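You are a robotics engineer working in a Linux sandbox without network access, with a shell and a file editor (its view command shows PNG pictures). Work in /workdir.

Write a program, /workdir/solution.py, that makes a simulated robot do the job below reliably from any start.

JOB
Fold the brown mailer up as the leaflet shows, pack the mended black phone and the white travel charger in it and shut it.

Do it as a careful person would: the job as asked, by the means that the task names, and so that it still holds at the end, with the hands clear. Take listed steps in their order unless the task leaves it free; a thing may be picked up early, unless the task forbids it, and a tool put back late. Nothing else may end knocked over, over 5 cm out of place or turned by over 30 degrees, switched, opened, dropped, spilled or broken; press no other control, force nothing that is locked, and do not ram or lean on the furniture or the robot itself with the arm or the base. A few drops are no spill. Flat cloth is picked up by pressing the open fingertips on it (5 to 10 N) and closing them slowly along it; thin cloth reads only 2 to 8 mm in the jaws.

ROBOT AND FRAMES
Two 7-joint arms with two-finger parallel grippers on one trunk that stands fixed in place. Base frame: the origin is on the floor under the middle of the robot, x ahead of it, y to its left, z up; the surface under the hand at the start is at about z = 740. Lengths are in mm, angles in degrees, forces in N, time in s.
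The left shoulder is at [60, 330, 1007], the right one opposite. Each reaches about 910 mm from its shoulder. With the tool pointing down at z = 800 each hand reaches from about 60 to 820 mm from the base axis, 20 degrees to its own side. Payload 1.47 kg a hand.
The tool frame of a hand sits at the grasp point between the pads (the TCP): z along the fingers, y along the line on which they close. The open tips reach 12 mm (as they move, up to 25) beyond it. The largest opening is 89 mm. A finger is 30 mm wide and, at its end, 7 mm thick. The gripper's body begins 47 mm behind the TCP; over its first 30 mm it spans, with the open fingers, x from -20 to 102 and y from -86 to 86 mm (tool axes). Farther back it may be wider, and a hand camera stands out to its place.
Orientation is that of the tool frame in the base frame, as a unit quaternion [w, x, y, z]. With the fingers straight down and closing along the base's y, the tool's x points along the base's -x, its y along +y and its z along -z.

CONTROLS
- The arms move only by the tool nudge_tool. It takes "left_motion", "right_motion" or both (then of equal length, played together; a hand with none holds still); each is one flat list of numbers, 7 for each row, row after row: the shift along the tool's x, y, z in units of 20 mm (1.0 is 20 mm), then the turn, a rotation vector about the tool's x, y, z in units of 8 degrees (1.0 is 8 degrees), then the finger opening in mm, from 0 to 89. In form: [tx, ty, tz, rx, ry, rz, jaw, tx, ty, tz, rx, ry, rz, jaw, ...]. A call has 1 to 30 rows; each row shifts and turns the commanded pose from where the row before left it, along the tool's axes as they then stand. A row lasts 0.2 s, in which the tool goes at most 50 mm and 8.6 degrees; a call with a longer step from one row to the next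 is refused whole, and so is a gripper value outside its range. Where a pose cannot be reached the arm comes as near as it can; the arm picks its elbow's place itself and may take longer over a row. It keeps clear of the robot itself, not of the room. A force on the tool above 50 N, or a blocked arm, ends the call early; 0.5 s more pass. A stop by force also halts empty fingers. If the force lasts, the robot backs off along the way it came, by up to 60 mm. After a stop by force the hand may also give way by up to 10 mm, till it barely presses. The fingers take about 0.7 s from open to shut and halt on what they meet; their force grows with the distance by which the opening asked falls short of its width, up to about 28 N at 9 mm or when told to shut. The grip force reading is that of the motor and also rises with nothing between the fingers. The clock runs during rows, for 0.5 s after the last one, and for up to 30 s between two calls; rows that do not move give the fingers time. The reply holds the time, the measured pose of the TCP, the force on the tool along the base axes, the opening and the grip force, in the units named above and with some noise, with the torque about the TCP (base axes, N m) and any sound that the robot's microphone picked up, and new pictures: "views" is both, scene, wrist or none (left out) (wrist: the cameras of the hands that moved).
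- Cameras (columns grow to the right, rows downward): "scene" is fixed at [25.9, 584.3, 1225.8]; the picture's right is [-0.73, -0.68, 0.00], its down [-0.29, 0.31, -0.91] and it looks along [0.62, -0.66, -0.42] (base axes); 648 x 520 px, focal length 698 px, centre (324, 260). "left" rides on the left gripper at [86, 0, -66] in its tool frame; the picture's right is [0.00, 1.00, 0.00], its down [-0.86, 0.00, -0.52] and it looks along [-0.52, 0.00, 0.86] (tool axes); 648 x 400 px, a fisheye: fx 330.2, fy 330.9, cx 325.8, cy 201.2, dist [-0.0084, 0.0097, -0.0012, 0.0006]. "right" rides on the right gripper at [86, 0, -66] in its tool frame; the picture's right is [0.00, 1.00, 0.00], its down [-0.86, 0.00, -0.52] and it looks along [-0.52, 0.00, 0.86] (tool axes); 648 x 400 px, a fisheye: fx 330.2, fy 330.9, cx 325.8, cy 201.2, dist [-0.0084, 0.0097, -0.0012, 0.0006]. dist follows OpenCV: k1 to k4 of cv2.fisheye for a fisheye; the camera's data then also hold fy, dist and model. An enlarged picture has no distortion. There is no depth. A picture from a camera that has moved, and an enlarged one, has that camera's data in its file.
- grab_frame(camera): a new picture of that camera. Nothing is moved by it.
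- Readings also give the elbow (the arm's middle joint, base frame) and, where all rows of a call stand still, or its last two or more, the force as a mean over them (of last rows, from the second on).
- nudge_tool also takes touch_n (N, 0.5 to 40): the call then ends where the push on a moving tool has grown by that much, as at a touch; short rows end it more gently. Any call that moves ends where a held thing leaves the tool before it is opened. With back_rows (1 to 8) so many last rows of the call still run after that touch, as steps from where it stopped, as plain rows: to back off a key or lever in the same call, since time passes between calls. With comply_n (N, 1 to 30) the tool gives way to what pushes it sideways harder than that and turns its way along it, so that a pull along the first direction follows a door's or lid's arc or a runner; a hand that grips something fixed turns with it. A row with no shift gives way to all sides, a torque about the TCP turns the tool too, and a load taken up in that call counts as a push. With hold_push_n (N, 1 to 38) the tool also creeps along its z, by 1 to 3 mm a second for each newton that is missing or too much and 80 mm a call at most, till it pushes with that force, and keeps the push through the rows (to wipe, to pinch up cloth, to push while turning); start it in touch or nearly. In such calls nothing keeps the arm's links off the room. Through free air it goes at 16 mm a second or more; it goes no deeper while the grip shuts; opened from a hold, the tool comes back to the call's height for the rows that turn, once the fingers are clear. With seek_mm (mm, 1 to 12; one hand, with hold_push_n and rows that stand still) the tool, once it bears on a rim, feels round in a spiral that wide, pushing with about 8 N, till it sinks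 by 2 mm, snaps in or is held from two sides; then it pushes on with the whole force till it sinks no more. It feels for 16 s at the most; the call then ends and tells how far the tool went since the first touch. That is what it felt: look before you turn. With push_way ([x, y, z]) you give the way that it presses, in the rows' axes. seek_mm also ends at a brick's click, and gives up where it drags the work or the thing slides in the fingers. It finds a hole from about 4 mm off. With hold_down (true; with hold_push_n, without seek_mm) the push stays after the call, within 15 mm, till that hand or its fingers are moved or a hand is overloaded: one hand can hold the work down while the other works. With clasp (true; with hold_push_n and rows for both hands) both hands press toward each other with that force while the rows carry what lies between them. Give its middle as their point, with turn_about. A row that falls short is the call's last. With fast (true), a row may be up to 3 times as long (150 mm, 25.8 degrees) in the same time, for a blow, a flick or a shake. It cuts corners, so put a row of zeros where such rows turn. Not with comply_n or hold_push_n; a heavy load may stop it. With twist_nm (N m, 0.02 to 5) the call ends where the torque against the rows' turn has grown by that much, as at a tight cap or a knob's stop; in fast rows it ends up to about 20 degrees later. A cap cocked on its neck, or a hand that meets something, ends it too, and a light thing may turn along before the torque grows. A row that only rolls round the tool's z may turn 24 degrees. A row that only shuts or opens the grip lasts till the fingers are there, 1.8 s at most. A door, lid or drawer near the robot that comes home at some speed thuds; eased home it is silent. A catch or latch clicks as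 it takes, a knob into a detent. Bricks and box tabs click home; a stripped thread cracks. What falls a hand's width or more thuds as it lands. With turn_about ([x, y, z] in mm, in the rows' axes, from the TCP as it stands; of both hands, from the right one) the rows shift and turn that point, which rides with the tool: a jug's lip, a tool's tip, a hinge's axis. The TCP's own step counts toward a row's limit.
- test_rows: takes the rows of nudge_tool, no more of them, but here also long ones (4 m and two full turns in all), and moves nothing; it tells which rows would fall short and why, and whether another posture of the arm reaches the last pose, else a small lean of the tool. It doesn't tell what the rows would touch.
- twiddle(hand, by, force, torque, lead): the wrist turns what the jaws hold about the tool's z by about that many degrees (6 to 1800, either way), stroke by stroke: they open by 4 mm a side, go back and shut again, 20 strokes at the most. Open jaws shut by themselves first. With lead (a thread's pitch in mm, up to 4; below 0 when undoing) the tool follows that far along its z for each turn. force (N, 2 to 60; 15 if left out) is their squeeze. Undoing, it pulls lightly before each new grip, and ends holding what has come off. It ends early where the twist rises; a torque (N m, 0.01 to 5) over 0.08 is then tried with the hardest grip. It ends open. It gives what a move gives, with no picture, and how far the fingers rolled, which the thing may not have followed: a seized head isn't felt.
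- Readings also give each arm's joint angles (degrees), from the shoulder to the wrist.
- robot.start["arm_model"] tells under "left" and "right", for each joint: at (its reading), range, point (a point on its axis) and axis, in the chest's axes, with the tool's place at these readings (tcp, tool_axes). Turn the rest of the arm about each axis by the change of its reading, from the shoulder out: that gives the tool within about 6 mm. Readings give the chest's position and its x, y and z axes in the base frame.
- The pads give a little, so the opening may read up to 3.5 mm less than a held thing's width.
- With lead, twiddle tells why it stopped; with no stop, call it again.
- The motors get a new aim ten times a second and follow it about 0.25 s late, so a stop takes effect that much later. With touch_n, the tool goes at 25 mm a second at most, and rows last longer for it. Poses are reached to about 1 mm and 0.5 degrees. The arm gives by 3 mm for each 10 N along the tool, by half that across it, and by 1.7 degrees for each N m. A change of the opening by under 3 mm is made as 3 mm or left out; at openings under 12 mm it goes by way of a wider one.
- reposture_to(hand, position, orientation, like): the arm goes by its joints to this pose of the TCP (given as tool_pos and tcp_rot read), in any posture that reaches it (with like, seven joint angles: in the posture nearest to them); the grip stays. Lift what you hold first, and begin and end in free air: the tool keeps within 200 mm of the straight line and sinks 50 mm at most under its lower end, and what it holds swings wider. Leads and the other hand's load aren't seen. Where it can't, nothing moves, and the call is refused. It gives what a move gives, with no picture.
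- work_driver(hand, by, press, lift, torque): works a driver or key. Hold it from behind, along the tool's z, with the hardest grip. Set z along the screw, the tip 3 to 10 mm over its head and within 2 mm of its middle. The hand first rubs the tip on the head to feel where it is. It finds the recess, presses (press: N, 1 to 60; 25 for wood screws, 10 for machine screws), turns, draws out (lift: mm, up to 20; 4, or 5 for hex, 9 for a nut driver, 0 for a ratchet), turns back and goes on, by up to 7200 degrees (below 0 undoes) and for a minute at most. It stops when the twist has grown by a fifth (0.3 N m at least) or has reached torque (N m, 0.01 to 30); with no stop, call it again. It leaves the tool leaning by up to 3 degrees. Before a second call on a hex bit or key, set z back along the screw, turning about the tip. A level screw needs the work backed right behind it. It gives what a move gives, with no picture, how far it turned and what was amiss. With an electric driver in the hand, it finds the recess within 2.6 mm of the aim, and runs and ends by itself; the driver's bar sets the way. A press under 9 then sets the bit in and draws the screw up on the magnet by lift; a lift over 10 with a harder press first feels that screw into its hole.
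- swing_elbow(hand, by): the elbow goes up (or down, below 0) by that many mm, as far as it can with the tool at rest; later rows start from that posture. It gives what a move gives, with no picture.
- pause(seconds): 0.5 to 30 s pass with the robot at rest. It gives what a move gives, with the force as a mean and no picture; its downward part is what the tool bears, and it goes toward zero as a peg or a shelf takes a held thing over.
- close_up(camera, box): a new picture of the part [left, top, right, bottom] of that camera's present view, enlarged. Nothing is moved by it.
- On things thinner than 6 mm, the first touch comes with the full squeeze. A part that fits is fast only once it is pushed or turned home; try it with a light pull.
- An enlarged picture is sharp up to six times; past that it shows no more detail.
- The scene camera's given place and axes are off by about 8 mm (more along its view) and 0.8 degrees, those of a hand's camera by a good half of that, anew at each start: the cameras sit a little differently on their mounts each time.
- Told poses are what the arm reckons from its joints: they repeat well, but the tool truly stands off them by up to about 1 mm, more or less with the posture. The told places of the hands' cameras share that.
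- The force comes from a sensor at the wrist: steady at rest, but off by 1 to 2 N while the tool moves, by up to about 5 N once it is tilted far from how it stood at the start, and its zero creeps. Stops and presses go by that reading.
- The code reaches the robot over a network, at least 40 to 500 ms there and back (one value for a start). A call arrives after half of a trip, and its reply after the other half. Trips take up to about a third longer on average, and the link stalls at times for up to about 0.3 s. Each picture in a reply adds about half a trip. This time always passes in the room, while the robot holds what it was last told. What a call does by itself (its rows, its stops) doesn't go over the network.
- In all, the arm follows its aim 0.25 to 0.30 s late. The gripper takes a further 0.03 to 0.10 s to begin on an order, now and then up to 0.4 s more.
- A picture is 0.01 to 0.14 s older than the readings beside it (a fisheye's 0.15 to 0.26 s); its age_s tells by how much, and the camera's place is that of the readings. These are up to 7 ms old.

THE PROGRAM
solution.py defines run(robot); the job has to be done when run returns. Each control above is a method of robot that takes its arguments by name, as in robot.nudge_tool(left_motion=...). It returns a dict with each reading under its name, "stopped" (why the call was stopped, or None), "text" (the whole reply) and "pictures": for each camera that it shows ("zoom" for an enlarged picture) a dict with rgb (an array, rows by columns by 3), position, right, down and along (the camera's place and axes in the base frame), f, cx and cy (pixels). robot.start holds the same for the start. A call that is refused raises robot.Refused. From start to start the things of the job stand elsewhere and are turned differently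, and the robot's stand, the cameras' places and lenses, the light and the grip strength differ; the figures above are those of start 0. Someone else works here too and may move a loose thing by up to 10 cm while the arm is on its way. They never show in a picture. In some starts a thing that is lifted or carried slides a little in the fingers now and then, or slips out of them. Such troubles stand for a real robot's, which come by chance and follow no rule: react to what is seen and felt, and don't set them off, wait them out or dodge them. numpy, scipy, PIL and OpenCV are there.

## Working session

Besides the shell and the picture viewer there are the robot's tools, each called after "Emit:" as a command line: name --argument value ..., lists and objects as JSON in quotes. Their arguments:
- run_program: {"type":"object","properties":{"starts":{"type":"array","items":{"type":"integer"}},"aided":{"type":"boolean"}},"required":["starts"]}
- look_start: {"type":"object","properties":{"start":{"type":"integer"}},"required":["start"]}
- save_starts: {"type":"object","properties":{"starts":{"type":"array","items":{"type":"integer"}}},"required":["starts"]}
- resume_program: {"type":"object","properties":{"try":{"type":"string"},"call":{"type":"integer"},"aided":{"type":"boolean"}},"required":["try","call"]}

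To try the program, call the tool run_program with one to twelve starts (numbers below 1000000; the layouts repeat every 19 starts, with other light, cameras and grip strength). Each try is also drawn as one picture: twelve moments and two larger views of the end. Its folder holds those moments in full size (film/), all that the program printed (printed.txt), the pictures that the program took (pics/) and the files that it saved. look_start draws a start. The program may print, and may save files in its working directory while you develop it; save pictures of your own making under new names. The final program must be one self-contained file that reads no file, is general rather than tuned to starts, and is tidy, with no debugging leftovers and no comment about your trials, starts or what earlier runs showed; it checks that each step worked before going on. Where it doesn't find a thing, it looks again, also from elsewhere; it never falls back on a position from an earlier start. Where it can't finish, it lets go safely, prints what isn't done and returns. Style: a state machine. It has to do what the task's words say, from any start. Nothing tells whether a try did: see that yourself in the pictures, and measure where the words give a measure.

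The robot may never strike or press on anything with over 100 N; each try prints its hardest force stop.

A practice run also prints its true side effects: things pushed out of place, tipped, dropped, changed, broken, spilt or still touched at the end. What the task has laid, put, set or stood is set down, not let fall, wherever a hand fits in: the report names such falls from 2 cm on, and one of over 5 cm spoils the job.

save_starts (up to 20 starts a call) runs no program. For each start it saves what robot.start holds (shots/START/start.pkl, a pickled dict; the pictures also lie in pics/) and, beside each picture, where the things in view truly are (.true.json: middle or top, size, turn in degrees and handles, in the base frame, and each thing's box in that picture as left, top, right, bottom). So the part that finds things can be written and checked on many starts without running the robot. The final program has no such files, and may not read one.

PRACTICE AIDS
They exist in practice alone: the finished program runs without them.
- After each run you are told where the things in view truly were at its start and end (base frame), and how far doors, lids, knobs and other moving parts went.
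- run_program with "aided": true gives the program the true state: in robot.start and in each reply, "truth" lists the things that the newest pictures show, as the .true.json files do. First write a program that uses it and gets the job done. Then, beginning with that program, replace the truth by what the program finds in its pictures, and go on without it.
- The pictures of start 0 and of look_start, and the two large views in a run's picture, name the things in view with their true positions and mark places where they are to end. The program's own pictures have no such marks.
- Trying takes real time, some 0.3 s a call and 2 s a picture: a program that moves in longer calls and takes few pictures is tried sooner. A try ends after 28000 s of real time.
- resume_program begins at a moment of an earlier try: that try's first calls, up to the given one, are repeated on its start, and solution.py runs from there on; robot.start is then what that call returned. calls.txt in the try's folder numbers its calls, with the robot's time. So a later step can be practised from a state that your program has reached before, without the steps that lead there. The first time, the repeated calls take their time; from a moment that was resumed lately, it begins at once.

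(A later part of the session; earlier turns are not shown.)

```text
truly, at the start (base frame, mm): brown mailer middle [556.0, -27.0, 741.0], turned -67.0 degrees; mended black phone middle [556.0, -278.0, 748.0], turned -129.0 degrees; brown mailer inside top [560.0, -26.0, 743.0], turned -67.0 degrees; white travel charger middle [595.0, 367.0, 751.0], turned 70.0 degrees; brown mailer right front ear middle [524.0, -158.0, 741.0], turned to -0.0 degrees (shut 90.0, open 0.0); brown mailer front wall middle [481.0, -59.0, 741.0], turned to 0.0 degrees (shut 90.0, open 0.0); brown mailer right outer wall middle [602.0, -137.0, 741.0], turned to -0.0 degrees (shut 90.0, open 0.0); brown mailer right wall top middle [615.0, -168.0, 741.0], turned to -0.0 degrees (shut 90.0, open 0.0); brown mailer right inner wall middle [628.0, -199.0, 741.0], turned to -0.0 degrees (shut 90.0, open 0.0); brown mailer left front ear middle [441.0, 41.0, 741.0], turned to -0.0 degrees (shut 90.0, open 0.0); brown mailer right back ear middle [672.0, -96.0, 741.0], turned to 0.0 degrees (shut 90.0, open 0.0); brown mailer left outer wall middle [511.0, 82.0, 741.0], turned to -0.0 degrees (shut 90.0, open 0.0); brown mailer back wall middle [632.0, 4.0, 741.0], turned to -0.0 degrees (shut 90.0, open 0.0); brown mailer left wall top middle [498.0, 114.0, 741.0], turned to -0.0 degrees (shut 90.0, open 0.0); brown mailer left back ear middle [589.0, 103.0, 741.0], turned to 0.0 degrees (shut 90.0, open 0.0); brown mailer left inner wall middle [485.0, 144.0, 741.0], turned to -0.0 degrees (shut 90.0, open 0.0)
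truly, at the end (base frame, mm): brown mailer left wall top middle [467.0, -52.0, 802.0], turned to 91.9 degrees (shut 90.0, open 0.0); brown mailer right wall top middle [468.0, 118.0, 803.0], turned to 88.3 degrees (shut 90.0, open 0.0); brown mailer left lid wing middle [466.0, -42.0, 779.0], turned to 94.3 degrees (shut 90.0, open 0.0); brown mailer right lid wing middle [467.0, 110.0, 779.0], turned to 89.7 degrees (shut 90.0, open 0.0); brown mailer left outer wall middle [467.0, -55.0, 772.0], turned to 89.6 degrees (shut 90.0, open 0.0); brown mailer right outer wall middle [468.0, 122.0, 772.0], turned to 89.5 degrees (shut 90.0, open 0.0); brown mailer left inner wall middle [467.0, -48.0, 773.0], turned to 87.4 degrees (shut 90.0, open 0.0); brown mailer right inner wall middle [468.0, 115.0, 773.0], turned to 91.1 degrees (shut 90.0, open 0.0); brown mailer lid middle [467.0, 33.0, 801.0], turned to 90.3 degrees (shut 90.0, open 0.0); brown mailer tuck flap middle [516.0, 33.0, 773.0], turned to 89.3 degrees (shut 90.0, open 0.0); brown mailer front wall middle [519.0, 33.0, 772.0], turned to 89.2 degrees (shut 90.0, open 0.0); brown mailer back wall middle [416.0, 34.0, 772.0], turned to 91.2 degrees (shut 90.0, open 0.0); mailer leaflet middle [916.0, -6.0, 873.0], turned -94.0 degrees
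truly, parts that move: brown mailer right front ear turns from 90 (shut) to 0 (open) degrees: -0 at the start, -34.6 to 158.9 on the way, 89.4 at the end; brown mailer front wall turns from 90 (shut) to 0 (open) degrees: 0 at the start, 0 to 148.5 on the way, 89.2 at the end; brown mailer right outer wall turns from 90 (shut) to 0 (open) degrees: -0 at the start, -0 to 90.4 on the way, 89.5 at the end; brown mailer right wall top turns from 90 (shut) to 0 (open) degrees: -0 at the start, -0.1 to 95.3 on the way, 88.3 at the end; brown mailer right inner wall turns from 90 (shut) to 0 (open) degrees: -0 at the start, -0.1 to 109 on the way, 91.1 at the end; brown mailer left front ear turns from 90 (shut) to 0 (open) degrees: -0 at the start, -34.6 to 151.2 on the way, 89.4 at the end; brown mailer right back ear turns from 90 (shut) to 0 (open) degrees: 0 at the start, -50 to 147.9 on the way, 89.5 at the end; brown mailer left outer wall turns from 90 (shut) to 0 (open) degrees: -0 at the start, -0 to 90.4 on the way, 89.6 at the end
   edge 348 [556.3 -26.7] 293 [array([ 555., -276.]), array([603., 366.])]
0 survey: 
20 clear_area: L2q17
45 drag_blank: L3q-5/17 moved[-49.   5.]
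63 turn_blank: L4q18
100 raise_tuck: slid-5.8 | L5q17 tuck=30
129 back_wall: L6q13 back=90 lid=-14 lbe=-25 rbe=-28
175 front_wall: slid-7.2 | L7q15 front=87 lfe=-17 rfe=-17
243 place_box: L8q15 | L9q16 ERR-3,-1,0.0
279 right_ears: L10q16 ERR-3,-1,0.0 rbe=88 rfe=86
325 left_ears: L11q14 | L12q15 | L13q15 ERR1,-3,-0.1 lbe=86 lfe=86
   >> heard: click
397 left_wall: slid-6.1 | L14q9 ERR1,-3,-0.2 lw=90
   >> stopped in row 24 (right hand): the held thing left the tool; the commanded pose is now the measured one
   >> heard: click
454 right_wall: L15q11 | L16q14 | slid-5.5 | L17q11 rw=90
536 pack_phone: L18q11 | L20q11 | L21q11
588 pack_charger: L23q14 | L24q11
625 right_wing: L25q13 | L26q13 rw=95
658 tuck_flap: L27q14 tuck=89
684 left_wing: L28q9 | L29q8 | L30q9 lw=91
729 shut_lid: L31q9 | L32q7 lid=92 tuck=108(89)
The mailer is folded, packed and shut.

start 44: the program ran to its end; ended at 767 s after 381 calls; force stops 0; side effects: none; picture: runs/060_start44/film.png
truly, at the start (base frame, mm): brown mailer middle [570.0, 65.0, 741.0], turned 177.0 degrees; mended black phone middle [557.0, -279.0, 748.0], turned 142.0 degrees; brown mailer inside top [570.0, 61.0, 743.0], turned 177.0 degrees; white travel charger middle [548.0, 339.0, 751.0], turned 50.0 degrees; brown mailer right lid wing middle [462.0, -92.0, 741.0], turned to 0.0 degrees (shut 90.0, open 0.0); brown mailer tuck flap middle [557.0, -174.0, 741.0], turned to -0.0 degrees (shut 90.0, open 0.0); brown mailer lid middle [561.0, -97.0, 741.0], turned to -0.0 degrees (shut 90.0, open 0.0); brown mailer right back ear middle [458.0, -9.0, 741.0], turned to 0.0 degrees (shut 90.0, open 0.0); brown mailer right front ear middle [467.0, 152.0, 741.0], turned to -0.0 degrees (shut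 90.0, open 0.0); brown mailer back wall middle [565.0, -17.0, 741.0], turned to -0.0 degrees (shut 90.0, open 0.0); brown mailer right inner wall middle [384.0, 76.0, 741.0], turned to -0.0 degrees (shut 90.0, open 0.0); brown mailer right wall top middle [417.0, 74.0, 741.0], turned to -0.0 degrees (shut 90.0, open 0.0); brown mailer right outer wall middle [451.0, 72.0, 741.0], turned to -0.0 degrees (shut 90.0, open 0.0); brown mailer left lid wing middle [660.0, -103.0, 741.0], turned to 0.0 degrees (shut 90.0, open 0.0); brown mailer front wall middle [575.0, 147.0, 741.0], turned to 0.0 degrees (shut 90.0, open 0.0); brown mailer left back ear middle [673.0, -21.0, 741.0], turned to 0.0 degrees (shut 90.0, open 0.0)
truly, at the end (base frame, mm): brown mailer middle [477.0, 28.0, 741.0], turned 91.0 degrees; brown mailer left wall top middle [478.0, -57.0, 802.0], turned to 93.1 degrees (shut 90.0, open 0.0); brown mailer right wall top middle [475.0, 113.0, 803.0], turned to 90.1 degrees (shut 90.0, open 0.0); brown mailer left lid wing middle [477.0, -48.0, 778.0], turned to 91.7 degrees (shut 90.0, open 0.0); brown mailer right lid wing middle [474.0, 105.0, 778.0], turned to 89.5 degrees (shut 90.0, open 0.0); brown mailer left outer wall middle [478.0, -60.0, 772.0], turned to 89.6 degrees (shut 90.0, open 0.0); brown mailer right outer wall middle [475.0, 117.0, 772.0], turned to 89.5 degrees (shut 90.0, open 0.0); brown mailer left inner wall middle [478.0, -53.0, 772.0], turned to 86.2 degrees (shut 90.0, open 0.0); brown mailer right inner wall middle [476.0, 110.0, 773.0], turned to 89.2 degrees (shut 90.0, open 0.0); brown mailer lid middle [477.0, 28.0, 801.0], turned to 91.0 degrees (shut 90.0, open 0.0); brown mailer front wall middle [529.0, 29.0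, 772.0], turned to 89.2 degrees (shut 90.0, open 0.0); brown mailer tuck flap middle [526.0, 29.0, 772.0], turned to 88.6 degrees (shut 90.0, open 0.0); brown mailer back wall middle [426.0, 27.0, 772.0], turned to 91.2 degrees (shut 90.0, open 0.0); mailer leaflet middle [923.0, 0.0, 873.0], turned -90.0 degrees
truly, parts that move: brown mailer right lid wing turns from 90 (shut) to 0 (open) degrees: 0 at the start, -0.3 to 157.2 on the way, 89.5 at the end; brown mailer tuck flap turns from 90 (shut) to 0 (open) degrees: -0 at the start, -0 to 151.9 on the way, 88.6 at the end; brown mailer lid turns from 90 (shut) to 0 (open) degrees: -0 at the start, -27 to 91.4 on the way, 91 at the end; brown mailer right back ear turns from 90 (shut) to 0 (open) degrees: 0 at the start, -57 to 151 on the way, 89.5 at the end; brown mailer right front ear turns from 90 (shut) to 0 (open) degrees: -0 at the start, -24 to 153.8 on the way, 89.4 at the end; brown mailer back wall turns from 90 (shut) to 0 (open) degrees: -0 at the start, -0 to 154.5 on the way, 91.2 at the end; brown mailer right inner wall turns from 90 (shut) to 0 (open) degrees: -0 at the start, -0 to 108.2 on the way, 89.2 at the end; brown mailer right wall top turns from 90 (shut) to 0 (open) degrees: -0 at the start, -0 to 98.5 on the way, 90.1 at the end
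   edge 351 [570.5  65.8] 177 [array([ 558., -276.]), array([555., 333.])]
0 survey: 
23 clear_area: L2q19
50 clear_area: L4q19
72 turn_blank: L5q19
117 raise_tuck: slid-4.9 | L6q16 tuck=27
145 back_wall: L7q14 back=91 lid=-13 lbe=-30 rbe=-30
189 front_wall: slid-9.0 | L8q18 moved[3. 9.] front=85 lfe=-11 rfe=-11
256 place_box: L9q17 | L10q20
291 right_ears: L11q17 rbe=86 rfe=89
338 left_ears: L12q16 | L13q17 | L14q16 lbe=86 lfe=88
   >> heard: click
406 left_wall: slid-7.1 | L15q13 lw=90
   >> heard: click
462 right_wall: L16q14 | L17q16 | slid-5.6 | L18q15 rw=90
538 pack_phone: L19q14 | L21q13 | L22q14
588 pack_charger: L24q14 | L25q13
625 right_wing: L26q14 | L27q14 rw=91
658 tuck_flap: L28q14 tuck=90
682 left_wing: L29q12 | L30q12 | L31q12 lw=90
725 shut_lid: L32q13 | L33q10 ERR1,-3,0.2 lid=92 tuck=86
The mailer is folded, packed and shut.

start 45: the program ran to its end; ended at 945 s after 479 calls; force stops 0; side effects: none; picture: runs/060_start45/film.png
truly, at the start (base frame, mm): brown mailer middle [373.0, -146.0, 741.0], turned -100.0 degrees; mended black phone middle [484.0, -373.0, 748.0], turned 116.0 degrees; brown mailer inside top [376.0, -147.0, 743.0], turned -100.0 degrees; white travel charger middle [534.0, 273.0, 751.0], turned -101.0 degrees; brown mailer right back ear middle [433.0, -266.0, 741.0], turned to 0.0 degrees (shut 90.0, open 0.0); brown mailer right lid wing middle [515.0, -273.0, 741.0], turned to 0.0 degrees (shut 90.0, open 0.0); brown mailer right outer wall middle [351.0, -263.0, 741.0], turned to -0.0 degrees (shut 90.0, open 0.0); brown mailer right wall top middle [345.0, -296.0, 741.0], turned to -0.0 degrees (shut 90.0, open 0.0); brown mailer right inner wall middle [340.0, -329.0, 741.0], turned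 to -0.0 degrees (shut 90.0, open 0.0); brown mailer back wall middle [453.0, -161.0, 741.0], turned to -0.0 degrees (shut 90.0, open 0.0); brown mailer lid middle [532.0, -175.0, 741.0], turned to -0.0 degrees (shut 90.0, open 0.0); brown mailer tuck flap middle [608.0, -188.0, 741.0], turned to -0.0 degrees (shut 90.0, open 0.0); brown mailer right front ear middle [274.0, -237.0, 741.0], turned to -0.0 degrees (shut 90.0, open 0.0); brown mailer left inner wall middle [406.0, 37.0, 741.0], turned to -0.0 degrees (shut 90.0, open 0.0); brown mailer left wall top middle [400.0, 4.0, 741.0], turned to -0.0 degrees (shut 90.0, open 0.0); brown mailer left outer wall middle [394.0, -29.0, 741.0], turned to -0.0 degrees (shut 90.0, open 0.0)
truly, at the end (base frame, mm): brown mailer right wall top middle [458.0, 115.0, 802.0], turned to 90.7 degrees (shut 90.0, open 0.0); brown mailer left wall top middle [458.0, -56.0, 803.0], turned to 89.3 degrees (shut 90.0, open 0.0); brown mailer right lid wing middle [458.0, 107.0, 779.0], turned to 90.1 degrees (shut 90.0, open 0.0); brown mailer left lid wing middle [457.0, -47.0, 779.0], turned to 91.4 degrees (shut 90.0, open 0.0); brown mailer right outer wall middle [458.0, 118.0, 772.0], turned to 89.5 degrees (shut 90.0, open 0.0); brown mailer left outer wall middle [458.0, -59.0, 772.0], turned to 89.5 degrees (shut 90.0, open 0.0); brown mailer right inner wall middle [458.0, 111.0, 773.0], turned to 88.6 degrees (shut 90.0, open 0.0); brown mailer left inner wall middle [458.0, -52.0, 773.0], turned to 90.0 degrees (shut 90.0, open 0.0); brown mailer lid middle [458.0, 30.0, 801.0], turned to 90.4 degrees (shut 90.0, open 0.0); brown mailer tuck flap middle [507.0, 30.0, 773.0], turned to 89.2 degrees (shut 90.0, open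 0.0); brown mailer front wall middle [510.0, 29.0, 772.0], turned to 89.1 degrees (shut 90.0, open 0.0); brown mailer back wall middle [407.0, 30.0, 772.0], turned to 91.2 degrees (shut 90.0, open 0.0); mailer leaflet middle [844.0, -70.0, 873.0], turned -102.0 degrees
truly, parts that move: brown mailer right back ear turns from 90 (shut) to 0 (open) degrees: 0 at the start, -62.5 to 149.5 on the way, 89.5 at the end; brown mailer right lid wing turns from 90 (shut) to 0 (open) degrees: 0 at the start, -0.1 to 157.7 on the way, 90.1 at the end; brown mailer right outer wall turns from 90 (shut) to 0 (open) degrees: -0 at the start, -0 to 90.4 on the way, 89.5 at the end; brown mailer right wall top turns from 90 (shut) to 0 (open) degrees: -0 at the start, -0 to 99.1 on the way, 90.7 at the end; brown mailer right inner wall turns from 90 (shut) to 0 (open) degrees: -0 at the start, -0 to 107 on the way, 88.6 at the end; brown mailer back wall turns from 90 (shut) to 0 (open) degrees: -0 at the start, -0 to 156.2 on the way, 91.2 at the end; brown mailer lid turns from 90 (shut) to 0 (open) degrees: -0 at the start, -29.6 to 91.4 on the way, 90.4 at the end; brown mailer tuck flap turns from 90 (shut) to 0 (open) degrees: -0 at the start, -0 to 151.7 on the way, 89.2 at the end
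   >> ELBOW [62.9, -452.9, 1278.0]
   >> ELBOW [62.9, -452.9, 1278.0]
   >> ELBOW [62.9, -452.9, 1278.0]
   edge 249 [ 371.5 -146.7] 260 [array([ 483., -372.]), array([525., 276.])]
0 survey: 
24 clear_area: L2q20
[65] TROUBLE | l tip[-444.    74.8   12.6] F[ 0.2  0.2 -0.1] w67.3 | r tip[137.6  86.  224.5] F[ 0.1 -0.  -0. ] w13.5
51 clear_area: 
clear_area: the fingers missed the charger
65 recover: L4q20
68 clear_area: L7q19
91 turn_blank: L8q22
130 raise_tuck: slid-2.9 | L9q17 tuck=25
161 back_wall: L10q17 back=91 lid=-12 lbe=-34 rbe=-35
[268] TROUBLE | l tip[-18.2  16.1   9.5] F[-2.5  6.2 22.2] w0.0 | r tip[ -25.6 -115.7   35.2] F[-0.   0.3  0.2] w39.9
205 front_wall: 
front_wall: the flap's edge slips off the finger
268 recover: L11q19 front=1 lfe=-1 rfe=1
[339] TROUBLE | l tip[-18.4  16.3   9.4] F[-2.5  4.9 21.9] w0.0 | r tip[ -25.8 -116.6   34.5] F[0.3 0.1 0.4] w39.9
278 front_wall: 
front_wall: the flap's edge slips off the finger
339 recover: L12q18 front=0 lfe=0 rfe=1
349 front_wall: slid-10.5 | L13q16 moved[0. 7.] front=87 lfe=-13 rfe=-13
418 place_box: L14q15 | L15q17
454 right_ears: L16q17 rbe=87 rfe=88
500 left_ears: L17q16 | L18q17 | L19q17 lbe=86 lfe=91
   >> heard: click
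571 left_wall: slid-3.9 | L20q14 lw=90
   >> heard: click
628 right_wall: L21q13 | L22q16 | slid-7.0 | L23q12 rw=90
709 pack_phone: L24q14 | L26q13 | L27q13
760 pack_charger: L29q14 | L30q13
797 right_wing: L31q14 | L32q14 ERR-0,-3,0.4 rw=91
830 tuck_flap: L33q14 ERR-0,-3,0.4 tuck=87
855 left_wing: L34q11 | L35q12 | L36q13 lw=91
900 shut_lid: L37q11 | L38q9 lid=92 tuck=107(89)
The mailer is folded, packed and shut.

start 47: the program ran to its end; ended at 901 s after 460 calls; force stops 0; side effects: none; picture: runs/060_start47/film.png
truly, at the start (base frame, mm): brown mailer middle [524.0, -167.0, 741.0], turned -10.0 degrees; mended black phone middle [513.0, -404.0, 748.0], turned -62.0 degrees; brown mailer inside top [524.0, -163.0, 743.0], turned -10.0 degrees; white travel charger middle [605.0, 227.0, 751.0], turned -30.0 degrees; brown mailer left lid wing middle [455.0, 10.0, 741.0], turned to 0.0 degrees (shut 90.0, open 0.0); brown mailer tuck flap middle [566.0, 68.0, 741.0], turned to -0.0 degrees (shut 90.0, open 0.0); brown mailer left front ear middle [404.0, -227.0, 741.0], turned to -0.0 degrees (shut 90.0, open 0.0); brown mailer lid middle [553.0, -8.0, 741.0], turned to -0.0 degrees (shut 90.0, open 0.0); brown mailer front wall middle [509.0, -248.0, 741.0], turned to 0.0 degrees (shut 90.0, open 0.0); brown mailer left back ear middle [432.0, -69.0, 741.0], turned to 0.0 degrees (shut 90.0, open 0.0); brown mailer left outer wall middle [407.0, -146.0, 741.0], turned to -0.0 degrees (shut 90.0, open 0.0); brown mailer back wall middle [538.0, -87.0, 741.0], turned to -0.0 degrees (shut 90.0, open 0.0); brown mailer left wall top middle [373.0, -140.0, 741.0], turned to -0.0 degrees (shut 90.0, open 0.0); brown mailer right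 front ear middle [615.0, -266.0, 741.0], turned to -0.0 degrees (shut 90.0, open 0.0); brown mailer left inner wall middle [341.0, -134.0, 741.0], turned to -0.0 degrees (shut 90.0, open 0.0); brown mailer right lid wing middle [651.0, -25.0, 741.0], turned to 0.0 degrees (shut 90.0, open 0.0)
truly, at the end (base frame, mm): brown mailer left wall top middle [486.0, -55.0, 803.0], turned to 89.3 degrees (shut 90.0, open 0.0); brown mailer right wall top middle [483.0, 115.0, 803.0], turned to 88.8 degrees (shut 90.0, open 0.0); brown mailer left lid wing middle [485.0, -46.0, 779.0], turned to 92.0 degrees (shut 90.0, open 0.0); brown mailer right lid wing middle [482.0, 107.0, 779.0], turned to 89.4 degrees (shut 90.0, open 0.0); brown mailer left outer wall middle [486.0, -58.0, 772.0], turned to 89.5 degrees (shut 90.0, open 0.0); brown mailer left inner wall middle [486.0, -51.0, 773.0], turned to 90.0 degrees (shut 90.0, open 0.0); brown mailer right outer wall middle [483.0, 119.0, 772.0], turned to 89.5 degrees (shut 90.0, open 0.0); brown mailer right inner wall middle [483.0, 112.0, 773.0], turned to 90.5 degrees (shut 90.0, open 0.0); brown mailer lid middle [484.0, 30.0, 801.0], turned to 90.2 degrees (shut 90.0, open 0.0); brown mailer tuck flap middle [533.0, 31.0, 773.0], turned to 89.4 degrees (shut 90.0, open 0.0); brown mailer front wall middle [536.0, 31.0, 772.0], turned to 89.2 degrees (shut 90.0, open 0.0); brown mailer back wall middle [433.0, 29.0, 772.0], turned to 91.2 degrees (shut 90.0, open 0.0); mailer leaflet middle [935.0, -45.0, 873.0], turned -85.0 degrees
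truly, parts that move: brown mailer left lid wing turns from 90 (shut) to 0 (open) degrees: 0 at the start, 0 to 161.1 on the way, 92 at the end; brown mailer tuck flap turns from 90 (shut) to 0 (open) degrees: -0 at the start, -0 to 152.4 on the way, 89.4 at the end; brown mailer left front ear turns from 90 (shut) to 0 (open) degrees: -0 at the start, -32 to 153.9 on the way, 89.4 at the end; brown mailer lid turns from 90 (shut) to 0 (open) degrees: -0 at the start, -27.2 to 91.4 on the way, 90.2 at the end; brown mailer front wall turns from 90 (shut) to 0 (open) degrees: 0 at the start, 0 to 148 on the way, 89.2 at the end; brown mailer left back ear turns from 90 (shut) to 0 (open) degrees: 0 at the start, -56.7 to 151 on the way, 89.5 at the end; brown mailer left outer wall turns from 90 (shut) to 0 (open) degrees: -0 at the start, -0 to 90.3 on the way, 89.5 at the end; brown mailer back wall turns from 90 (shut) to 0 (open) degrees: -0 at the start, -0 to 154.4 on the way, 91.2 at the end
   >> ELBOW [34.0, -486.0, 1258.8]
   >> ELBOW [32.9, -485.9, 1259.0]
   >> ELBOW [32.9, -485.9, 1259.0]
   edge 351 [ 525.2 -167.5] 350 [array([ 513., -402.]), array([600., 219.])]
0 survey: 
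[39] TROUBLE | l tip[  4.9 394.5  12.5] F[0.2 0.1 0.1] w68.1 | r tip[ 31.2  23.5 225.2] F[-0.3 -0.3  0.2] w13.5
23 clear_area: 
clear_area: the fingers missed the charger
39 recover: L2q19
   >> stopped in row 2 (left hand): the held thing left the tool; the commanded pose is now the measured one
45 turn_blank: L3q20
78 clear_area: L5q19
91 raise_tuck: slid-4.2 | L6q19 tuck=27
120 back_wall: L7q16 back=90 lid=-12 lbe=-30 rbe=-31
[230] TROUBLE | l tip[-18.1  15.9  10.1] F[-3.5  5.  22.5] w0.0 | r tip[ -26.4 -114.7   34.7] F[-0.2 -0.6 -0.1] w40.0
166 front_wall: 
front_wall: the flap's edge slips off the finger
230 recover: L8q17 front=2 lfe=-3 rfe=-1
239 front_wall: slid-10.2 | L9q16 front=88 lfe=-15 rfe=-17
337 place_box: L10q18 | L11q17
372 right_ears: L12q15 rbe=87 rfe=88
418 left_ears: L13q17 | L14q19 | L15q17 lbe=86 lfe=88
   >> heard: click
488 left_wall: slid-6.2 | L16q15 lw=90
   >> heard: click
547 right_wall: L17q13 | L18q15 | slid-5.0 | L19q13 rw=90
624 pack_phone: L20q15 | L22q17 | L23q14
674 pack_charger: L25q13 | L26q14
712 right_wing: L27q12 | L28q13 rw=91
   >> stopped in row 19 (right hand): the held thing left the tool; the commanded pose is now the measured one
744 tuck_flap: L29q13 tuck=93
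770 left_wing: L30q14 | L31q13 | L32q14 lw=91
815 shut_lid: L33q12 | L34q10 ERR0,-3,0.2 lid=63 tuck=107
858 shut_lid: L35q10 lid=92 tuck=87
The mailer is folded, packed and shut.

start 50: the program ran to its end; ended at 759 s after 375 calls; force stops 0; side effects: none; picture: runs/060_start50/film.png
truly, at the start (base frame, mm): brown mailer middle [464.0, 143.0, 741.0], turned -74.0 degrees; mended black phone middle [466.0, -193.0, 748.0], turned 63.0 degrees; brown mailer inside top [468.0, 144.0, 743.0], turned -74.0 degrees; white travel charger middle [508.0, 418.0, 751.0], turned 82.0 degrees; brown mailer left inner wall middle [413.0, 322.0, 741.0], turned to -0.0 degrees (shut 90.0, open 0.0); brown mailer left wall top middle [422.0, 290.0, 741.0], turned to -0.0 degrees (shut 90.0, open 0.0); brown mailer left back ear middle [512.0, 269.0, 741.0], turned to 0.0 degrees (shut 90.0, open 0.0); brown mailer left outer wall middle [431.0, 258.0, 741.0], turned to -0.0 degrees (shut 90.0, open 0.0); brown mailer left lid wing middle [593.0, 284.0, 741.0], turned to 0.0 degrees (shut 90.0, open 0.0); brown mailer right inner wall middle [516.0, -35.0, 741.0], turned to -0.0 degrees (shut 90.0, open 0.0); brown mailer right wall top middle [507.0, -4.0, 741.0], turned to -0.0 degrees (shut 90.0, open 0.0); brown mailer right outer wall middle [497.0, 29.0, 741.0], turned to -0.0 degrees (shut 90.0, open 0.0); brown mailer left front ear middle [357.0, 224.0, 741.0], turned to -0.0 degrees (shut 90.0, open 0.0); brown mailer right back ear middle [572.0, 62.0, 741.0], turned to 0.0 degrees (shut 90.0, open 0.0); brown mailer right front ear middle [417.0, 18.0, 741.0], turned to -0.0 degrees (shut 90.0, open 0.0); brown mailer right lid wing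 middle [648.0, 93.0, 741.0], turned to 0.0 degrees (shut 90.0, open 0.0)
truly, at the end (base frame, mm): brown mailer right wall top middle [476.0, 115.0, 802.0], turned to 91.0 degrees (shut 90.0, open 0.0); brown mailer left wall top middle [478.0, -55.0, 803.0], turned to 88.4 degrees (shut 90.0, open 0.0); brown mailer right lid wing middle [475.0, 107.0, 778.0], turned to 89.9 degrees (shut 90.0, open 0.0); brown mailer left lid wing middle [477.0, -46.0, 778.0], turned to 93.0 degrees (shut 90.0, open 0.0); brown mailer right outer wall middle [476.0, 119.0, 772.0], turned to 89.5 degrees (shut 90.0, open 0.0); brown mailer left outer wall middle [478.0, -59.0, 772.0], turned to 89.5 degrees (shut 90.0, open 0.0); brown mailer left inner wall middle [478.0, -51.0, 773.0], turned to 90.9 degrees (shut 90.0, open 0.0); brown mailer right inner wall middle [476.0, 111.0, 773.0], turned to 88.3 degrees (shut 90.0, open 0.0); brown mailer lid middle [477.0, 30.0, 801.0], turned to 90.9 degrees (shut 90.0, open 0.0); brown mailer front wall middle [529.0, 31.0, 772.0], turned to 89.2 degrees (shut 90.0, open 0.0); brown mailer tuck flap middle [526.0, 31.0, 772.0], turned to 88.7 degrees (shut 90.0, open 0.0); brown mailer back wall middle [426.0, 29.0, 772.0], turned to 91.2 degrees (shut 90.0, open 0.0); mailer leaflet middle [874.0, -18.0, 873.0], turned -104.0 degrees
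truly, parts that move: brown mailer left inner wall turns from 90 (shut) to 0 (open) degrees: -0 at the start, -0.1 to 108.7 on the way, 90.9 at the end; brown mailer left wall top turns from 90 (shut) to 0 (open) degrees: -0 at the start, -0.1 to 99 on the way, 88.4 at the end; brown mailer left back ear turns from 90 (shut) to 0 (open) degrees: 0 at the start, -59.6 to 151.1 on the way, 89.5 at the end; brown mailer left outer wall turns from 90 (shut) to 0 (open) degrees: -0 at the start, -0 to 90.1 on the way, 89.5 at the end; brown mailer left lid wing turns from 90 (shut) to 0 (open) degrees: 0 at the start, 0 to 162.9 on the way, 93 at the end; brown mailer right inner wall turns from 90 (shut) to 0 (open) degrees: -0 at the start, -0.1 to 108.7 on the way, 88.3 at the end; brown mailer right wall top turns from 90 (shut) to 0 (open) degrees: -0 at the start, -1 to 98.9 on the way, 91 at the end; brown mailer right outer wall turns from 90 (shut) to 0 (open) degrees: -0 at the start, -0 to 90.4 on the way, 89.5 at the end
   edge 300 [463.9 143. ] 286 [array([ 468., -192.]), array([516., 417.])]
0 survey: 
19 clear_area: L2q19
46 turn_blank: L3q18
84 raise_tuck: slid-4.0 | L4q17 tuck=28
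114 back_wall: L5q15 back=90 lid=-12 lbe=-32 rbe=-34
159 front_wall: slid-11.0 | L6q15 moved[ 3. 11.] front=83 lfe=-5 rfe=-6
241 place_box: L7q16 | L8q17
276 right_ears: L9q15 rbe=87 rfe=88
324 left_ears: L10q14 | L11q18 | L12q16 lbe=87 lfe=90
   >> stopped in row 24 (left hand): the held thing left the tool; the commanded pose is now the measured one
   >> heard: click
396 left_wall: slid-6.5 | L13q11 lw=90
   >> heard: click
453 right_wall: L14q10 | L15q14 | slid-7.4 | L16q12 rw=90
531 pack_phone: L17q12 | L19q13 | L20q12
582 pack_charger: L22q13 | L23q12
616 right_wing: L24q12 | L25q14 rw=94
648 tuck_flap: L26q12 tuck=91
672 left_wing: L27q9 | L28q10 | L29q10 lw=91
715 shut_lid: L30q10 | L31q8 lid=92 tuck=88
The mailer is folded, packed and shut.

start 51: the program ran to its end; ended at 797 s after 401 calls; force stops 0; side effects: none; picture: runs/060_start51/film.png
truly, at the start (base frame, mm): brown mailer middle [561.0, 35.0, 741.0], turned -54.0 degrees; mended black phone middle [539.0, -347.0, 748.0], turned 18.0 degrees; brown mailer inside top [564.0, 38.0, 743.0], turned -54.0 degrees; white travel charger middle [627.0, 337.0, 751.0], turned -92.0 degrees; brown mailer right front ear middle [559.0, -99.0, 741.0], turned to -0.0 degrees (shut 90.0, open 0.0); brown mailer front wall middle [495.0, -13.0, 741.0], turned to 0.0 degrees (shut 90.0, open 0.0); brown mailer right outer wall middle [631.0, -61.0, 741.0], turned to -0.0 degrees (shut 90.0, open 0.0); brown mailer right wall top middle [651.0, -88.0, 741.0], turned to -0.0 degrees (shut 90.0, open 0.0); brown mailer right inner wall middle [670.0, -115.0, 741.0], turned to -0.0 degrees (shut 90.0, open 0.0); brown mailer left front ear middle [432.0, 74.0, 741.0], turned to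 -0.0 degrees (shut 90.0, open 0.0); brown mailer right back ear middle [689.0, -4.0, 741.0], turned to 0.0 degrees (shut 90.0, open 0.0)
truly, at the end (base frame, mm): brown mailer middle [467.0, 32.0, 741.0], turned 91.0 degrees; brown mailer left wall top middle [469.0, -53.0, 803.0], turned to 90.4 degrees (shut 90.0, open 0.0); brown mailer right wall top middle [465.0, 117.0, 803.0], turned to 89.3 degrees (shut 90.0, open 0.0); brown mailer left lid wing middle [467.0, -44.0, 778.0], turned to 92.8 degrees (shut 90.0, open 0.0); brown mailer right lid wing middle [464.0, 109.0, 778.0], turned to 89.9 degrees (shut 90.0, open 0.0); brown mailer left outer wall middle [469.0, -56.0, 772.0], turned to 89.5 degrees (shut 90.0, open 0.0); brown mailer right outer wall middle [465.0, 121.0, 772.0], turned to 89.5 degrees (shut 90.0, open 0.0); brown mailer left inner wall middle [469.0, -49.0, 773.0], turned to 88.9 degrees (shut 90.0, open 0.0); brown mailer right inner wall middle [465.0, 114.0, 773.0], turned to 90.0 degrees (shut 90.0, open 0.0); brown mailer lid middle [467.0, 32.0, 801.0], turned to 91.0 degrees (shut 90.0, open 0.0); brown mailer front wall middle [519.0, 33.0, 772.0], turned to 89.2 degrees (shut 90.0, open 0.0); brown mailer tuck flap middle [516.0, 33.0, 772.0], turned to 88.6 degrees (shut 90.0, open 0.0); brown mailer back wall middle [416.0, 31.0, 772.0], turned to 91.2 degrees (shut 90.0, open 0.0)
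truly, parts that move: brown mailer right front ear turns from 90 (shut) to 0 (open) degrees: -0 at the start, -27.9 to 155.1 on the way, 89.4 at the end; brown mailer front wall turns from 90 (shut) to 0 (open) degrees: 0 at the start, 0 to 146.9 on the way, 89.2 at the end; brown mailer right outer wall turns from 90 (shut) to 0 (open) degrees: -0 at the start, -0 to 90.4 on the way, 89.5 at the end; brown mailer right wall top turns from 90 (shut) to 0 (open) degrees: -0 at the start, -0 to 95.4 on the way, 89.3 at the end; brown mailer right inner wall turns from 90 (shut) to 0 (open) degrees: -0 at the start, -0 to 109.6 on the way, 90 at the end; brown mailer left front ear turns from 90 (shut) to 0 (open) degrees: -0 at the start, -27.9 to 152.5 on the way, 89.4 at the end; brown mailer right back ear turns from 90 (shut) to 0 (open) degrees: 0 at the start, -52.6 to 153.3 on the way, 89.5 at the end; brown mailer left outer wall turns from 90 (shut) to 0 (open) degrees: -0 at the start, -0 to 90.1 on the way, 89.5 at the end
   >> ELBOW [81.0, -456.1, 1276.0]
   >> ELBOW [81.0, -456.1, 1276.0]
   >> ELBOW [81.0, -456.1, 1276.0]
   edge 348 [560.1  34.6] 306 [array([ 537., -348.]), array([618., 336.])]
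0 survey: 
21 clear_area: L2q20
44 clear_area: L4q19
61 drag_blank: L5q-3/20 moved[-39. -33.]
78 drag_blank: L6q-3/19 moved[-40. -27.]
97 turn_blank: L7q20 moved[-6. -1.]
134 raise_tuck: slid-3.7 | L8q19 tuck=27
161 back_wall: L9q16 back=90 lid=-12 lbe=-29 rbe=-28
205 front_wall: slid-8.6 | L10q15 front=85 lfe=-13 rfe=-14
270 place_box: L11q18 | L12q18
306 right_ears: L13q15 rbe=88 rfe=87
351 left_ears: L14q15 | L15q16 | L16q16 lbe=86 lfe=90
   >> heard: click
423 left_wall: slid-3.5 | L17q13 lw=90
   >> heard: click
478 right_wall: L18q11 | L19q13 | slid-7.1 | L20q12 rw=90
[578] TROUBLE | l tip[149.5 -60.6 225.4] F[-0.4 -0.2 -0.3] w14.0 | r tip[-406.5  -88.6   16.5] F[-0.7 -0.4  8. ] w78.5
556 pack_phone: L21q12
pack_phone: the fingers met the phone from above
578 recover: L23q13
584 pack_phone: L25q14 | L26q12
619 pack_charger: L28q13 | L29q12
654 right_wing: L30q12 | L31q13 rw=94
686 tuck_flap: L32q12 tuck=91
711 left_wing: L33q9 | L34q11 | L35q12 lw=91
754 shut_lid: L36q9 | L37q8 lid=92 tuck=109(89)
The mailer is folded, packed and shut.

start 52: the program ran to its end; ended at 1001 s after 428 calls; force stops 0; side effects: none; picture: runs/060_start52/film.png
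truly, at the start (base frame, mm): brown mailer middle [595.0, 40.0, 741.0], turned -161.0 degrees; mended black phone middle [588.0, -314.0, 748.0], turned -120.0 degrees; brown mailer inside top [596.0, 36.0, 743.0], turned -161.0 degrees; white travel charger middle [631.0, 314.0, 751.0], turned -160.0 degrees; brown mailer front wall middle [568.0, 117.0, 741.0], turned to 0.0 degrees (shut 90.0, open 0.0); brown mailer right front ear middle [467.0, 81.0, 741.0], turned to -0.0 degrees (shut 90.0, open 0.0); brown mailer right back ear middle [520.0, -71.0, 741.0], turned to 0.0 degrees (shut 90.0, open 0.0); brown mailer left front ear middle [670.0, 151.0, 741.0], turned to -0.0 degrees (shut 90.0, open 0.0); brown mailer right inner wall middle [419.0, -21.0, 741.0], turned to -0.0 degrees (shut 90.0, open 0.0); brown mailer right wall top middle [450.0, -10.0, 741.0], turned to -0.0 degrees (shut 90.0, open 0.0); brown mailer right lid wing middle [554.0, -146.0, 741.0], turned to 0.0 degrees (shut 90.0, open 0.0); brown mailer right outer wall middle [482.0, 1.0, 741.0], turned to -0.0 degrees (shut 90.0, open 0.0); brown mailer back wall middle [622.0, -38.0, 741.0], turned to -0.0 degrees (shut 90.0, open 0.0); brown mailer lid middle [648.0, -114.0, 741.0], turned to -0.0 degrees (shut 90.0, open 0.0); brown mailer left outer wall middle [707.0, 79.0, 741.0], turned to -0.0 degrees (shut 90.0, open 0.0); brown mailer left wall top middle [739.0, 90.0, 741.0], turned to -0.0 degrees (shut 90.0, open 0.0)
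truly, at the end (base frame, mm): brown mailer right wall top middle [480.0, 116.0, 803.0], turned to 89.7 degrees (shut 90.0, open 0.0); brown mailer left wall top middle [477.0, -54.0, 803.0], turned to 88.3 degrees (shut 90.0, open 0.0); brown mailer right lid wing middle [480.0, 108.0, 779.0], turned to 90.4 degrees (shut 90.0, open 0.0); brown mailer left lid wing middle [476.0, -44.0, 779.0], turned to 95.6 degrees (shut 90.0, open 0.0); brown mailer right outer wall middle [480.0, 120.0, 772.0], turned to 89.5 degrees (shut 90.0, open 0.0); brown mailer left outer wall middle [477.0, -57.0, 772.0], turned to 89.5 degrees (shut 90.0, open 0.0); brown mailer right inner wall middle [480.0, 113.0, 773.0], turned to 89.6 degrees (shut 90.0, open 0.0); brown mailer left inner wall middle [477.0, -50.0, 773.0], turned to 91.0 degrees (shut 90.0, open 0.0); brown mailer lid middle [478.0, 31.0, 802.0], turned to 89.9 degrees (shut 90.0, open 0.0); brown mailer tuck flap middle [527.0, 30.0, 774.0], turned to 89.7 degrees (shut 90.0, open 0.0); brown mailer front wall middle [530.0, 30.0, 772.0], turned to 89.2 degrees (shut 90.0, open 0.0); brown mailer back wall middle [428.0, 32.0, 772.0], turned to 91.2 degrees (shut 90.0, open 0.0)
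truly, parts that move: brown mailer front wall turns from 90 (shut) to 0 (open) degrees: 0 at the start, 0 to 149.9 on the way, 89.2 at the end; brown mailer right front ear turns from 90 (shut) to 0 (open) degrees: -0 at the start, -40.4 to 154.3 on the way, 89.4 at the end; brown mailer right back ear turns from 90 (shut) to 0 (open) degrees: 0 at the start, -46.9 to 150.4 on the way, 89.5 at the end; brown mailer left front ear turns from 90 (shut) to 0 (open) degrees: -0 at the start, -40.4 to 152.1 on the way, 89.4 at the end; brown mailer right inner wall turns from 90 (shut) to 0 (open) degrees: -0 at the start, -0 to 107.3 on the way, 89.6 at the end; brown mailer right wall top turns from 90 (shut) to 0 (open) degrees: -0 at the start, -0 to 97.7 on the way, 89.7 at the end; brown mailer right lid wing turns from 90 (shut) to 0 (open) degrees: 0 at the start, -0.4 to 157.4 on the way, 90.4 at the end; brown mailer right outer wall turns from 90 (shut) to 0 (open) degrees: -0 at the start, -0 to 90.3 on the way, 89.5 at the end
   edge 396 [595.5  39.9] 199 [array([ 585., -312.]), array([630., 321.])]
0 survey: 
   >> stopped in row 4 (right hand): the held thing left the tool; the commanded pose is now the measured one
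[45] TROUBLE | l tip[  -1.1 -115.7  225.2] F[0.1 0.2 0.1] w14.0 | r tip[ 87.3 375.5  17.9] F[-0.1  0.1  0. ] w0.0
27 clear_area: 
clear_area: stopped in row 4 (right hand): the held thing left the tool; the commanded pose is now the measured one
45 recover: L2q23
51 drag_blank: L3q-3/22 moved[-41.  31.]
73 drag_blank: L4q-5/21 moved[-39.  30.]
96 turn_blank: L5q19 moved[20.  6.]
142 raise_tuck: slid-5.5 | L6q18 tuck=29
176 back_wall: L7q16 back=90 lid=-13 lbe=-25 rbe=-25
226 front_wall: slid-8.1 | L8q16 front=88 lfe=-20 rfe=-23
303 place_box: L9q16 | L10q18
344 right_ears: L11q15 rbe=91 rfe=88
394 left_ears: L12q16 | L13q19 | L14q17 lbe=87 lfe=88
   >> heard: click
472 left_wall: slid-5.5 | L15q11 lw=90
   >> heard: click
537 right_wall: L16q12 | L17q14 | slid-4.8 | L18q12 rw=90
   >> stopped in row 5 (right hand): the held thing left the tool; the commanded pose is now the measured one
[655] TROUBLE | l tip[151.2 -55.5 224.4] F[-0.5  0.6 -0.8] w14.0 | r tip[-328.4 -104.4   18. ] F[-0.6 -1.1 -0.2] w0.0
625 pack_phone: L19q14
pack_phone: stopped in row 5 (right hand): the held thing left the tool; the commanded pose is now the measured one
655 recover: L21q14
661 pack_phone: L23q14 | L24q13
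701 pack_charger: L26q14 | L27q13
743 right_wing: L28q13 | L29q13 rw=95
780 tuck_flap: L30q13 tuck=91
807 left_wing: L31q12 | L32q11 | L33q11 lw=91
859 shut_lid: L34q12 | L35q10 lid=74 tuck=180(103)
910 shut_lid: L36q11 lid=76 tuck=100
955 shut_lid: L37q12 lid=92 tuck=109(90)
The mailer is folded, packed and shut.

start 53: the program ran to its end; ended at 832 s after 377 calls; force stops 1, the hardest at 50 N; side effects: none; picture: runs/060_start53/film.png
truly, at the start (base frame, mm): brown mailer middle [554.0, 80.0, 741.0], turned -106.0 degrees; mended black phone middle [534.0, -312.0, 748.0], turned 64.0 degrees; brown mailer inside top [558.0, 79.0, 743.0], turned -106.0 degrees; white travel charger middle [645.0, 345.0, 751.0], turned -6.0 degrees; brown mailer right inner wall middle [504.0, -98.0, 741.0], turned to -0.0 degrees (shut 90.0, open 0.0); brown mailer right wall top middle [513.0, -67.0, 741.0], turned to -0.0 degrees (shut 90.0, open 0.0); brown mailer right back ear middle [603.0, -45.0, 741.0], turned to 0.0 degrees (shut 90.0, open 0.0); brown mailer right outer wall middle [522.0, -34.0, 741.0], turned to -0.0 degrees (shut 90.0, open 0.0); brown mailer right lid wing middle [684.0, -59.0, 741.0], turned to 0.0 degrees (shut 90.0, open 0.0); brown mailer right front ear middle [448.0, -1.0, 741.0], turned to -0.0 degrees (shut 90.0, open 0.0); brown mailer left front ear middle [506.0, 206.0, 741.0], turned to -0.0 degrees (shut 90.0, open 0.0); brown mailer front wall middle [476.0, 103.0, 741.0], turned to 0.0 degrees (shut 90.0, open 0.0); brown mailer back wall middle [633.0, 58.0, 741.0], turned to -0.0 degrees (shut 90.0, open 0.0); brown mailer lid middle [711.0, 36.0, 741.0], turned to -0.0 degrees (shut 90.0,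 open 0.0); brown mailer left outer wall middle [587.0, 195.0, 741.0], turned to -0.0 degrees (shut 90.0, open 0.0); brown mailer left wall top middle [596.0, 227.0, 741.0], turned to -0.0 degrees (shut 90.0, open 0.0)
truly, at the end (base frame, mm): brown mailer right wall top middle [472.0, 117.0, 803.0], turned to 87.8 degrees (shut 90.0, open 0.0); brown mailer left wall top middle [470.0, -54.0, 802.0], turned to 91.2 degrees (shut 90.0, open 0.0); brown mailer right lid wing middle [471.0, 109.0, 779.0], turned to 89.5 degrees (shut 90.0, open 0.0); brown mailer left lid wing middle [469.0, -44.0, 779.0], turned to 95.4 degrees (shut 90.0, open 0.0); brown mailer right outer wall middle [472.0, 120.0, 772.0], turned to 89.5 degrees (shut 90.0, open 0.0); brown mailer right inner wall middle [472.0, 113.0, 773.0], turned to 91.5 degrees (shut 90.0, open 0.0); brown mailer left outer wall middle [470.0, -57.0, 772.0], turned to 89.5 degrees (shut 90.0, open 0.0); brown mailer left inner wall middle [470.0, -50.0, 773.0], turned to 88.1 degrees (shut 90.0, open 0.0); brown mailer lid middle [470.0, 31.0, 801.0], turned to 90.3 degrees (shut 90.0, open 0.0); brown mailer tuck flap middle [520.0, 31.0, 773.0], turned to 89.3 degrees (shut 90.0, open 0.0); brown mailer front wall middle [523.0, 31.0, 772.0], turned to 89.2 degrees (shut 90.0, open 0.0); brown mailer back wall middle [420.0, 32.0, 772.0], turned to 91.2 degrees (shut 90.0, open 0.0); mailer leaflet middle [906.0, -75.0, 873.0], turned -110.0 degrees
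truly, parts that move: brown mailer right inner wall turns from 90 (shut) to 0 (open) degrees: -0 at the start, -0.1 to 109 on the way, 91.5 at the end; brown mailer right wall top turns from 90 (shut) to 0 (open) degrees: -0 at the start, -0.1 to 97.8 on the way, 87.8 at the end; brown mailer right back ear turns from 90 (shut) to 0 (open) degrees: 0 at the start, -54.5 to 148.5 on the way, 89.5 at the end; brown mailer right outer wall turns from 90 (shut) to 0 (open) degrees: -0 at the start, -0 to 90.3 on the way, 89.5 at the end; brown mailer right lid wing turns from 90 (shut) to 0 (open) degrees: 0 at the start, -0.5 to 156.1 on the way, 89.5 at the end; brown mailer right front ear turns from 90 (shut) to 0 (open) degrees: -0 at the start, -31.6 to 156.1 on the way, 89.4 at the end; brown mailer left front ear turns from 90 (shut) to 0 (open) degrees: -0 at the start, -31.6 to 152 on the way, 89.4 at the end; brown mailer front wall turns from 90 (shut) to 0 (open) degrees: 0 at the start, 0 to 147.8 on the way, 89.2 at the end
   >> ELBOW [191.0, -447.0, 1247.1]
   >> ELBOW [186.9, -444.0, 1250.9]
   >> ELBOW [186.9, -444.0, 1250.9]
   edge 348 [555.3  80.5] 254 [array([ 534., -309.]), array([645., 336.])]
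0 survey: 
25 clear_area: L2q19
   >> stopped in row 2 (left hand): the held thing left the tool; the commanded pose is now the measured one
56 turn_blank: L3q18 moved[-8.  0.]
98 raise_tuck: slid-5.7 | L4q16 tuck=29
130 back_wall: L5q14 back=90 lid=-12 lbe=-28 rbe=-29
178 front_wall: slid-9.2 | L6q15 moved[3. 7.] front=87 lfe=-17 rfe=-15
250 place_box: L7q16 | L8q17
289 right_ears: L9q15 rbe=88 rfe=86
337 left_ears: L10q15 | L11q15 | L12q13 lbe=85 lfe=88
   >> heard: click
413 left_wall: slid-6.0 | L13q12 lw=90
   >> stopped in row 24 (right hand): the held thing left the tool; the commanded pose is now the measured one
   >> heard: click
474 right_wall: L14q11 | L15q14 | slid-4.5 | L16q14 rw=90
   >> stopped in row 1 (right hand): the force on the tool passed its limit at 50 N (the readings are from after the stop); the commanded pose is now the measured one
[586] TROUBLE | l tip[150.5 -58.5 225.3] F[-0.2 -0.4  0.3] w14.0 | r tip[-406.   -72.9   16.1] F[0.4 1.4 9.4] w0.0
559 pack_phone: L17q13
pack_phone: stopped in row 1 (right hand): the force on the tool passed its limit at 50 N (the readings are from after the stop); the commanded pose is now the measured one
586 recover: L19q13
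594 pack_phone: L21q13 | L22q12
633 pack_charger: L24q14 | L25q12
673 right_wing: L26q12 | L27q13 rw=96
708 tuck_flap: L28q12 tuck=91
735 left_wing: L29q11 | L30q10 | L31q9 lw=91
783 shut_lid: L32q8 | L33q9 lid=92 tuck=86
The mailer is folded, packed and shut.

start 54: the program ran to its end; ended at 774 s after 375 calls; force stops 0; side effects: none; picture: runs/060_start54/film.png
truly, at the start (base frame, mm): brown mailer middle [462.0, -75.0, 741.0], turned -64.0 degrees; mended black phone middle [589.0, -315.0, 748.0], turned -24.0 degrees; brown mailer inside top [466.0, -73.0, 743.0], turned -64.0 degrees; white travel charger middle [571.0, 260.0, 751.0], turned -179.0 degrees; brown mailer right inner wall middle [544.0, -241.0, 741.0], turned to -0.0 degrees (shut 90.0, open 0.0); brown mailer right wall top middle [529.0, -212.0, 741.0], turned to -0.0 degrees (shut 90.0, open 0.0); brown mailer right front ear middle [437.0, -207.0, 741.0], turned to -0.0 degrees (shut 90.0, open 0.0); brown mailer right outer wall middle [514.0, -181.0, 741.0], turned to -0.0 degrees (shut 90.0, open 0.0); brown mailer left inner wall middle [380.0, 92.0, 741.0], turned to -0.0 degrees (shut 90.0, open 0.0); brown mailer left wall top middle [395.0, 63.0, 741.0], turned to -0.0 degrees (shut 90.0, open 0.0); brown mailer left back ear middle [487.0, 57.0, 741.0], turned to 0.0 degrees (shut 90.0, open 0.0); brown mailer left outer wall middle [409.0, 32.0, 741.0], turned to -0.0 degrees (shut 90.0, open 0.0); brown mailer right back ear middle [582.0, -135.0, 741.0], turned to 0.0 degrees (shut 90.0, open 0.0); brown mailer left lid wing middle [564.0, 86.0, 741.0], turned to 0.0 degrees (shut 90.0, open 0.0); brown mailer front wall middle [389.0, -111.0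, 741.0], turned to 0.0 degrees (shut 90.0, open 0.0); brown mailer left front ear middle [342.0, -14.0, 741.0], turned to -0.0 degrees (shut 90.0, open 0.0)
truly, at the end (base frame, mm): brown mailer middle [476.0, 31.0, 741.0], turned 90.0 degrees; mended black phone middle [481.0, 33.0, 751.0], turned 1.0 degrees; brown mailer inside top [472.0, 31.0, 743.0], turned 90.0 degrees; white travel charger middle [483.0, 19.0, 770.0], turned -180.0 degrees; brown mailer right lid wing middle [415.0, 131.0, 851.0], turned to -0.2 degrees (shut 90.0, open 0.0); brown mailer right wall top middle [477.0, 116.0, 803.0], turned to 90.1 degrees (shut 90.0, open 0.0); brown mailer right outer wall middle [477.0, 120.0, 772.0], turned to 89.5 degrees (shut 90.0, open 0.0); brown mailer right inner wall middle [477.0, 113.0, 773.0], turned to 89.2 degrees (shut 90.0, open 0.0); brown mailer lid middle [415.0, 31.0, 851.0], turned to -11.6 degrees (shut 90.0, open 0.0); brown mailer tuck flap middle [409.0, 31.0, 927.0], turned to 22.2 degrees (shut 90.0, open 0.0); brown mailer left lid wing middle [436.0, -41.0, 856.0], turned to 102.3 degrees (shut 90.0, open 0.0); brown mailer left wall top middle [476.0, -54.0, 802.0], turned to 91.5 degrees (shut 90.0, open 0.0); brown mailer back wall middle [425.0, 31.0, 772.0], turned to 89.8 degrees (shut 90.0, open 0.0); brown mailer left outer wall middle [476.0, -57.0, 772.0], turned to 89.5 degrees (shut 90.0, open 0.0); brown mailer left inner wall middle [476.0, -50.0, 773.0], turned to 87.9 degrees (shut 90.0, open 0.0); brown mailer front wall middle [528.0, 31.0, 772.0], turned to 89.7 degrees (shut 90.0, open 0.0)
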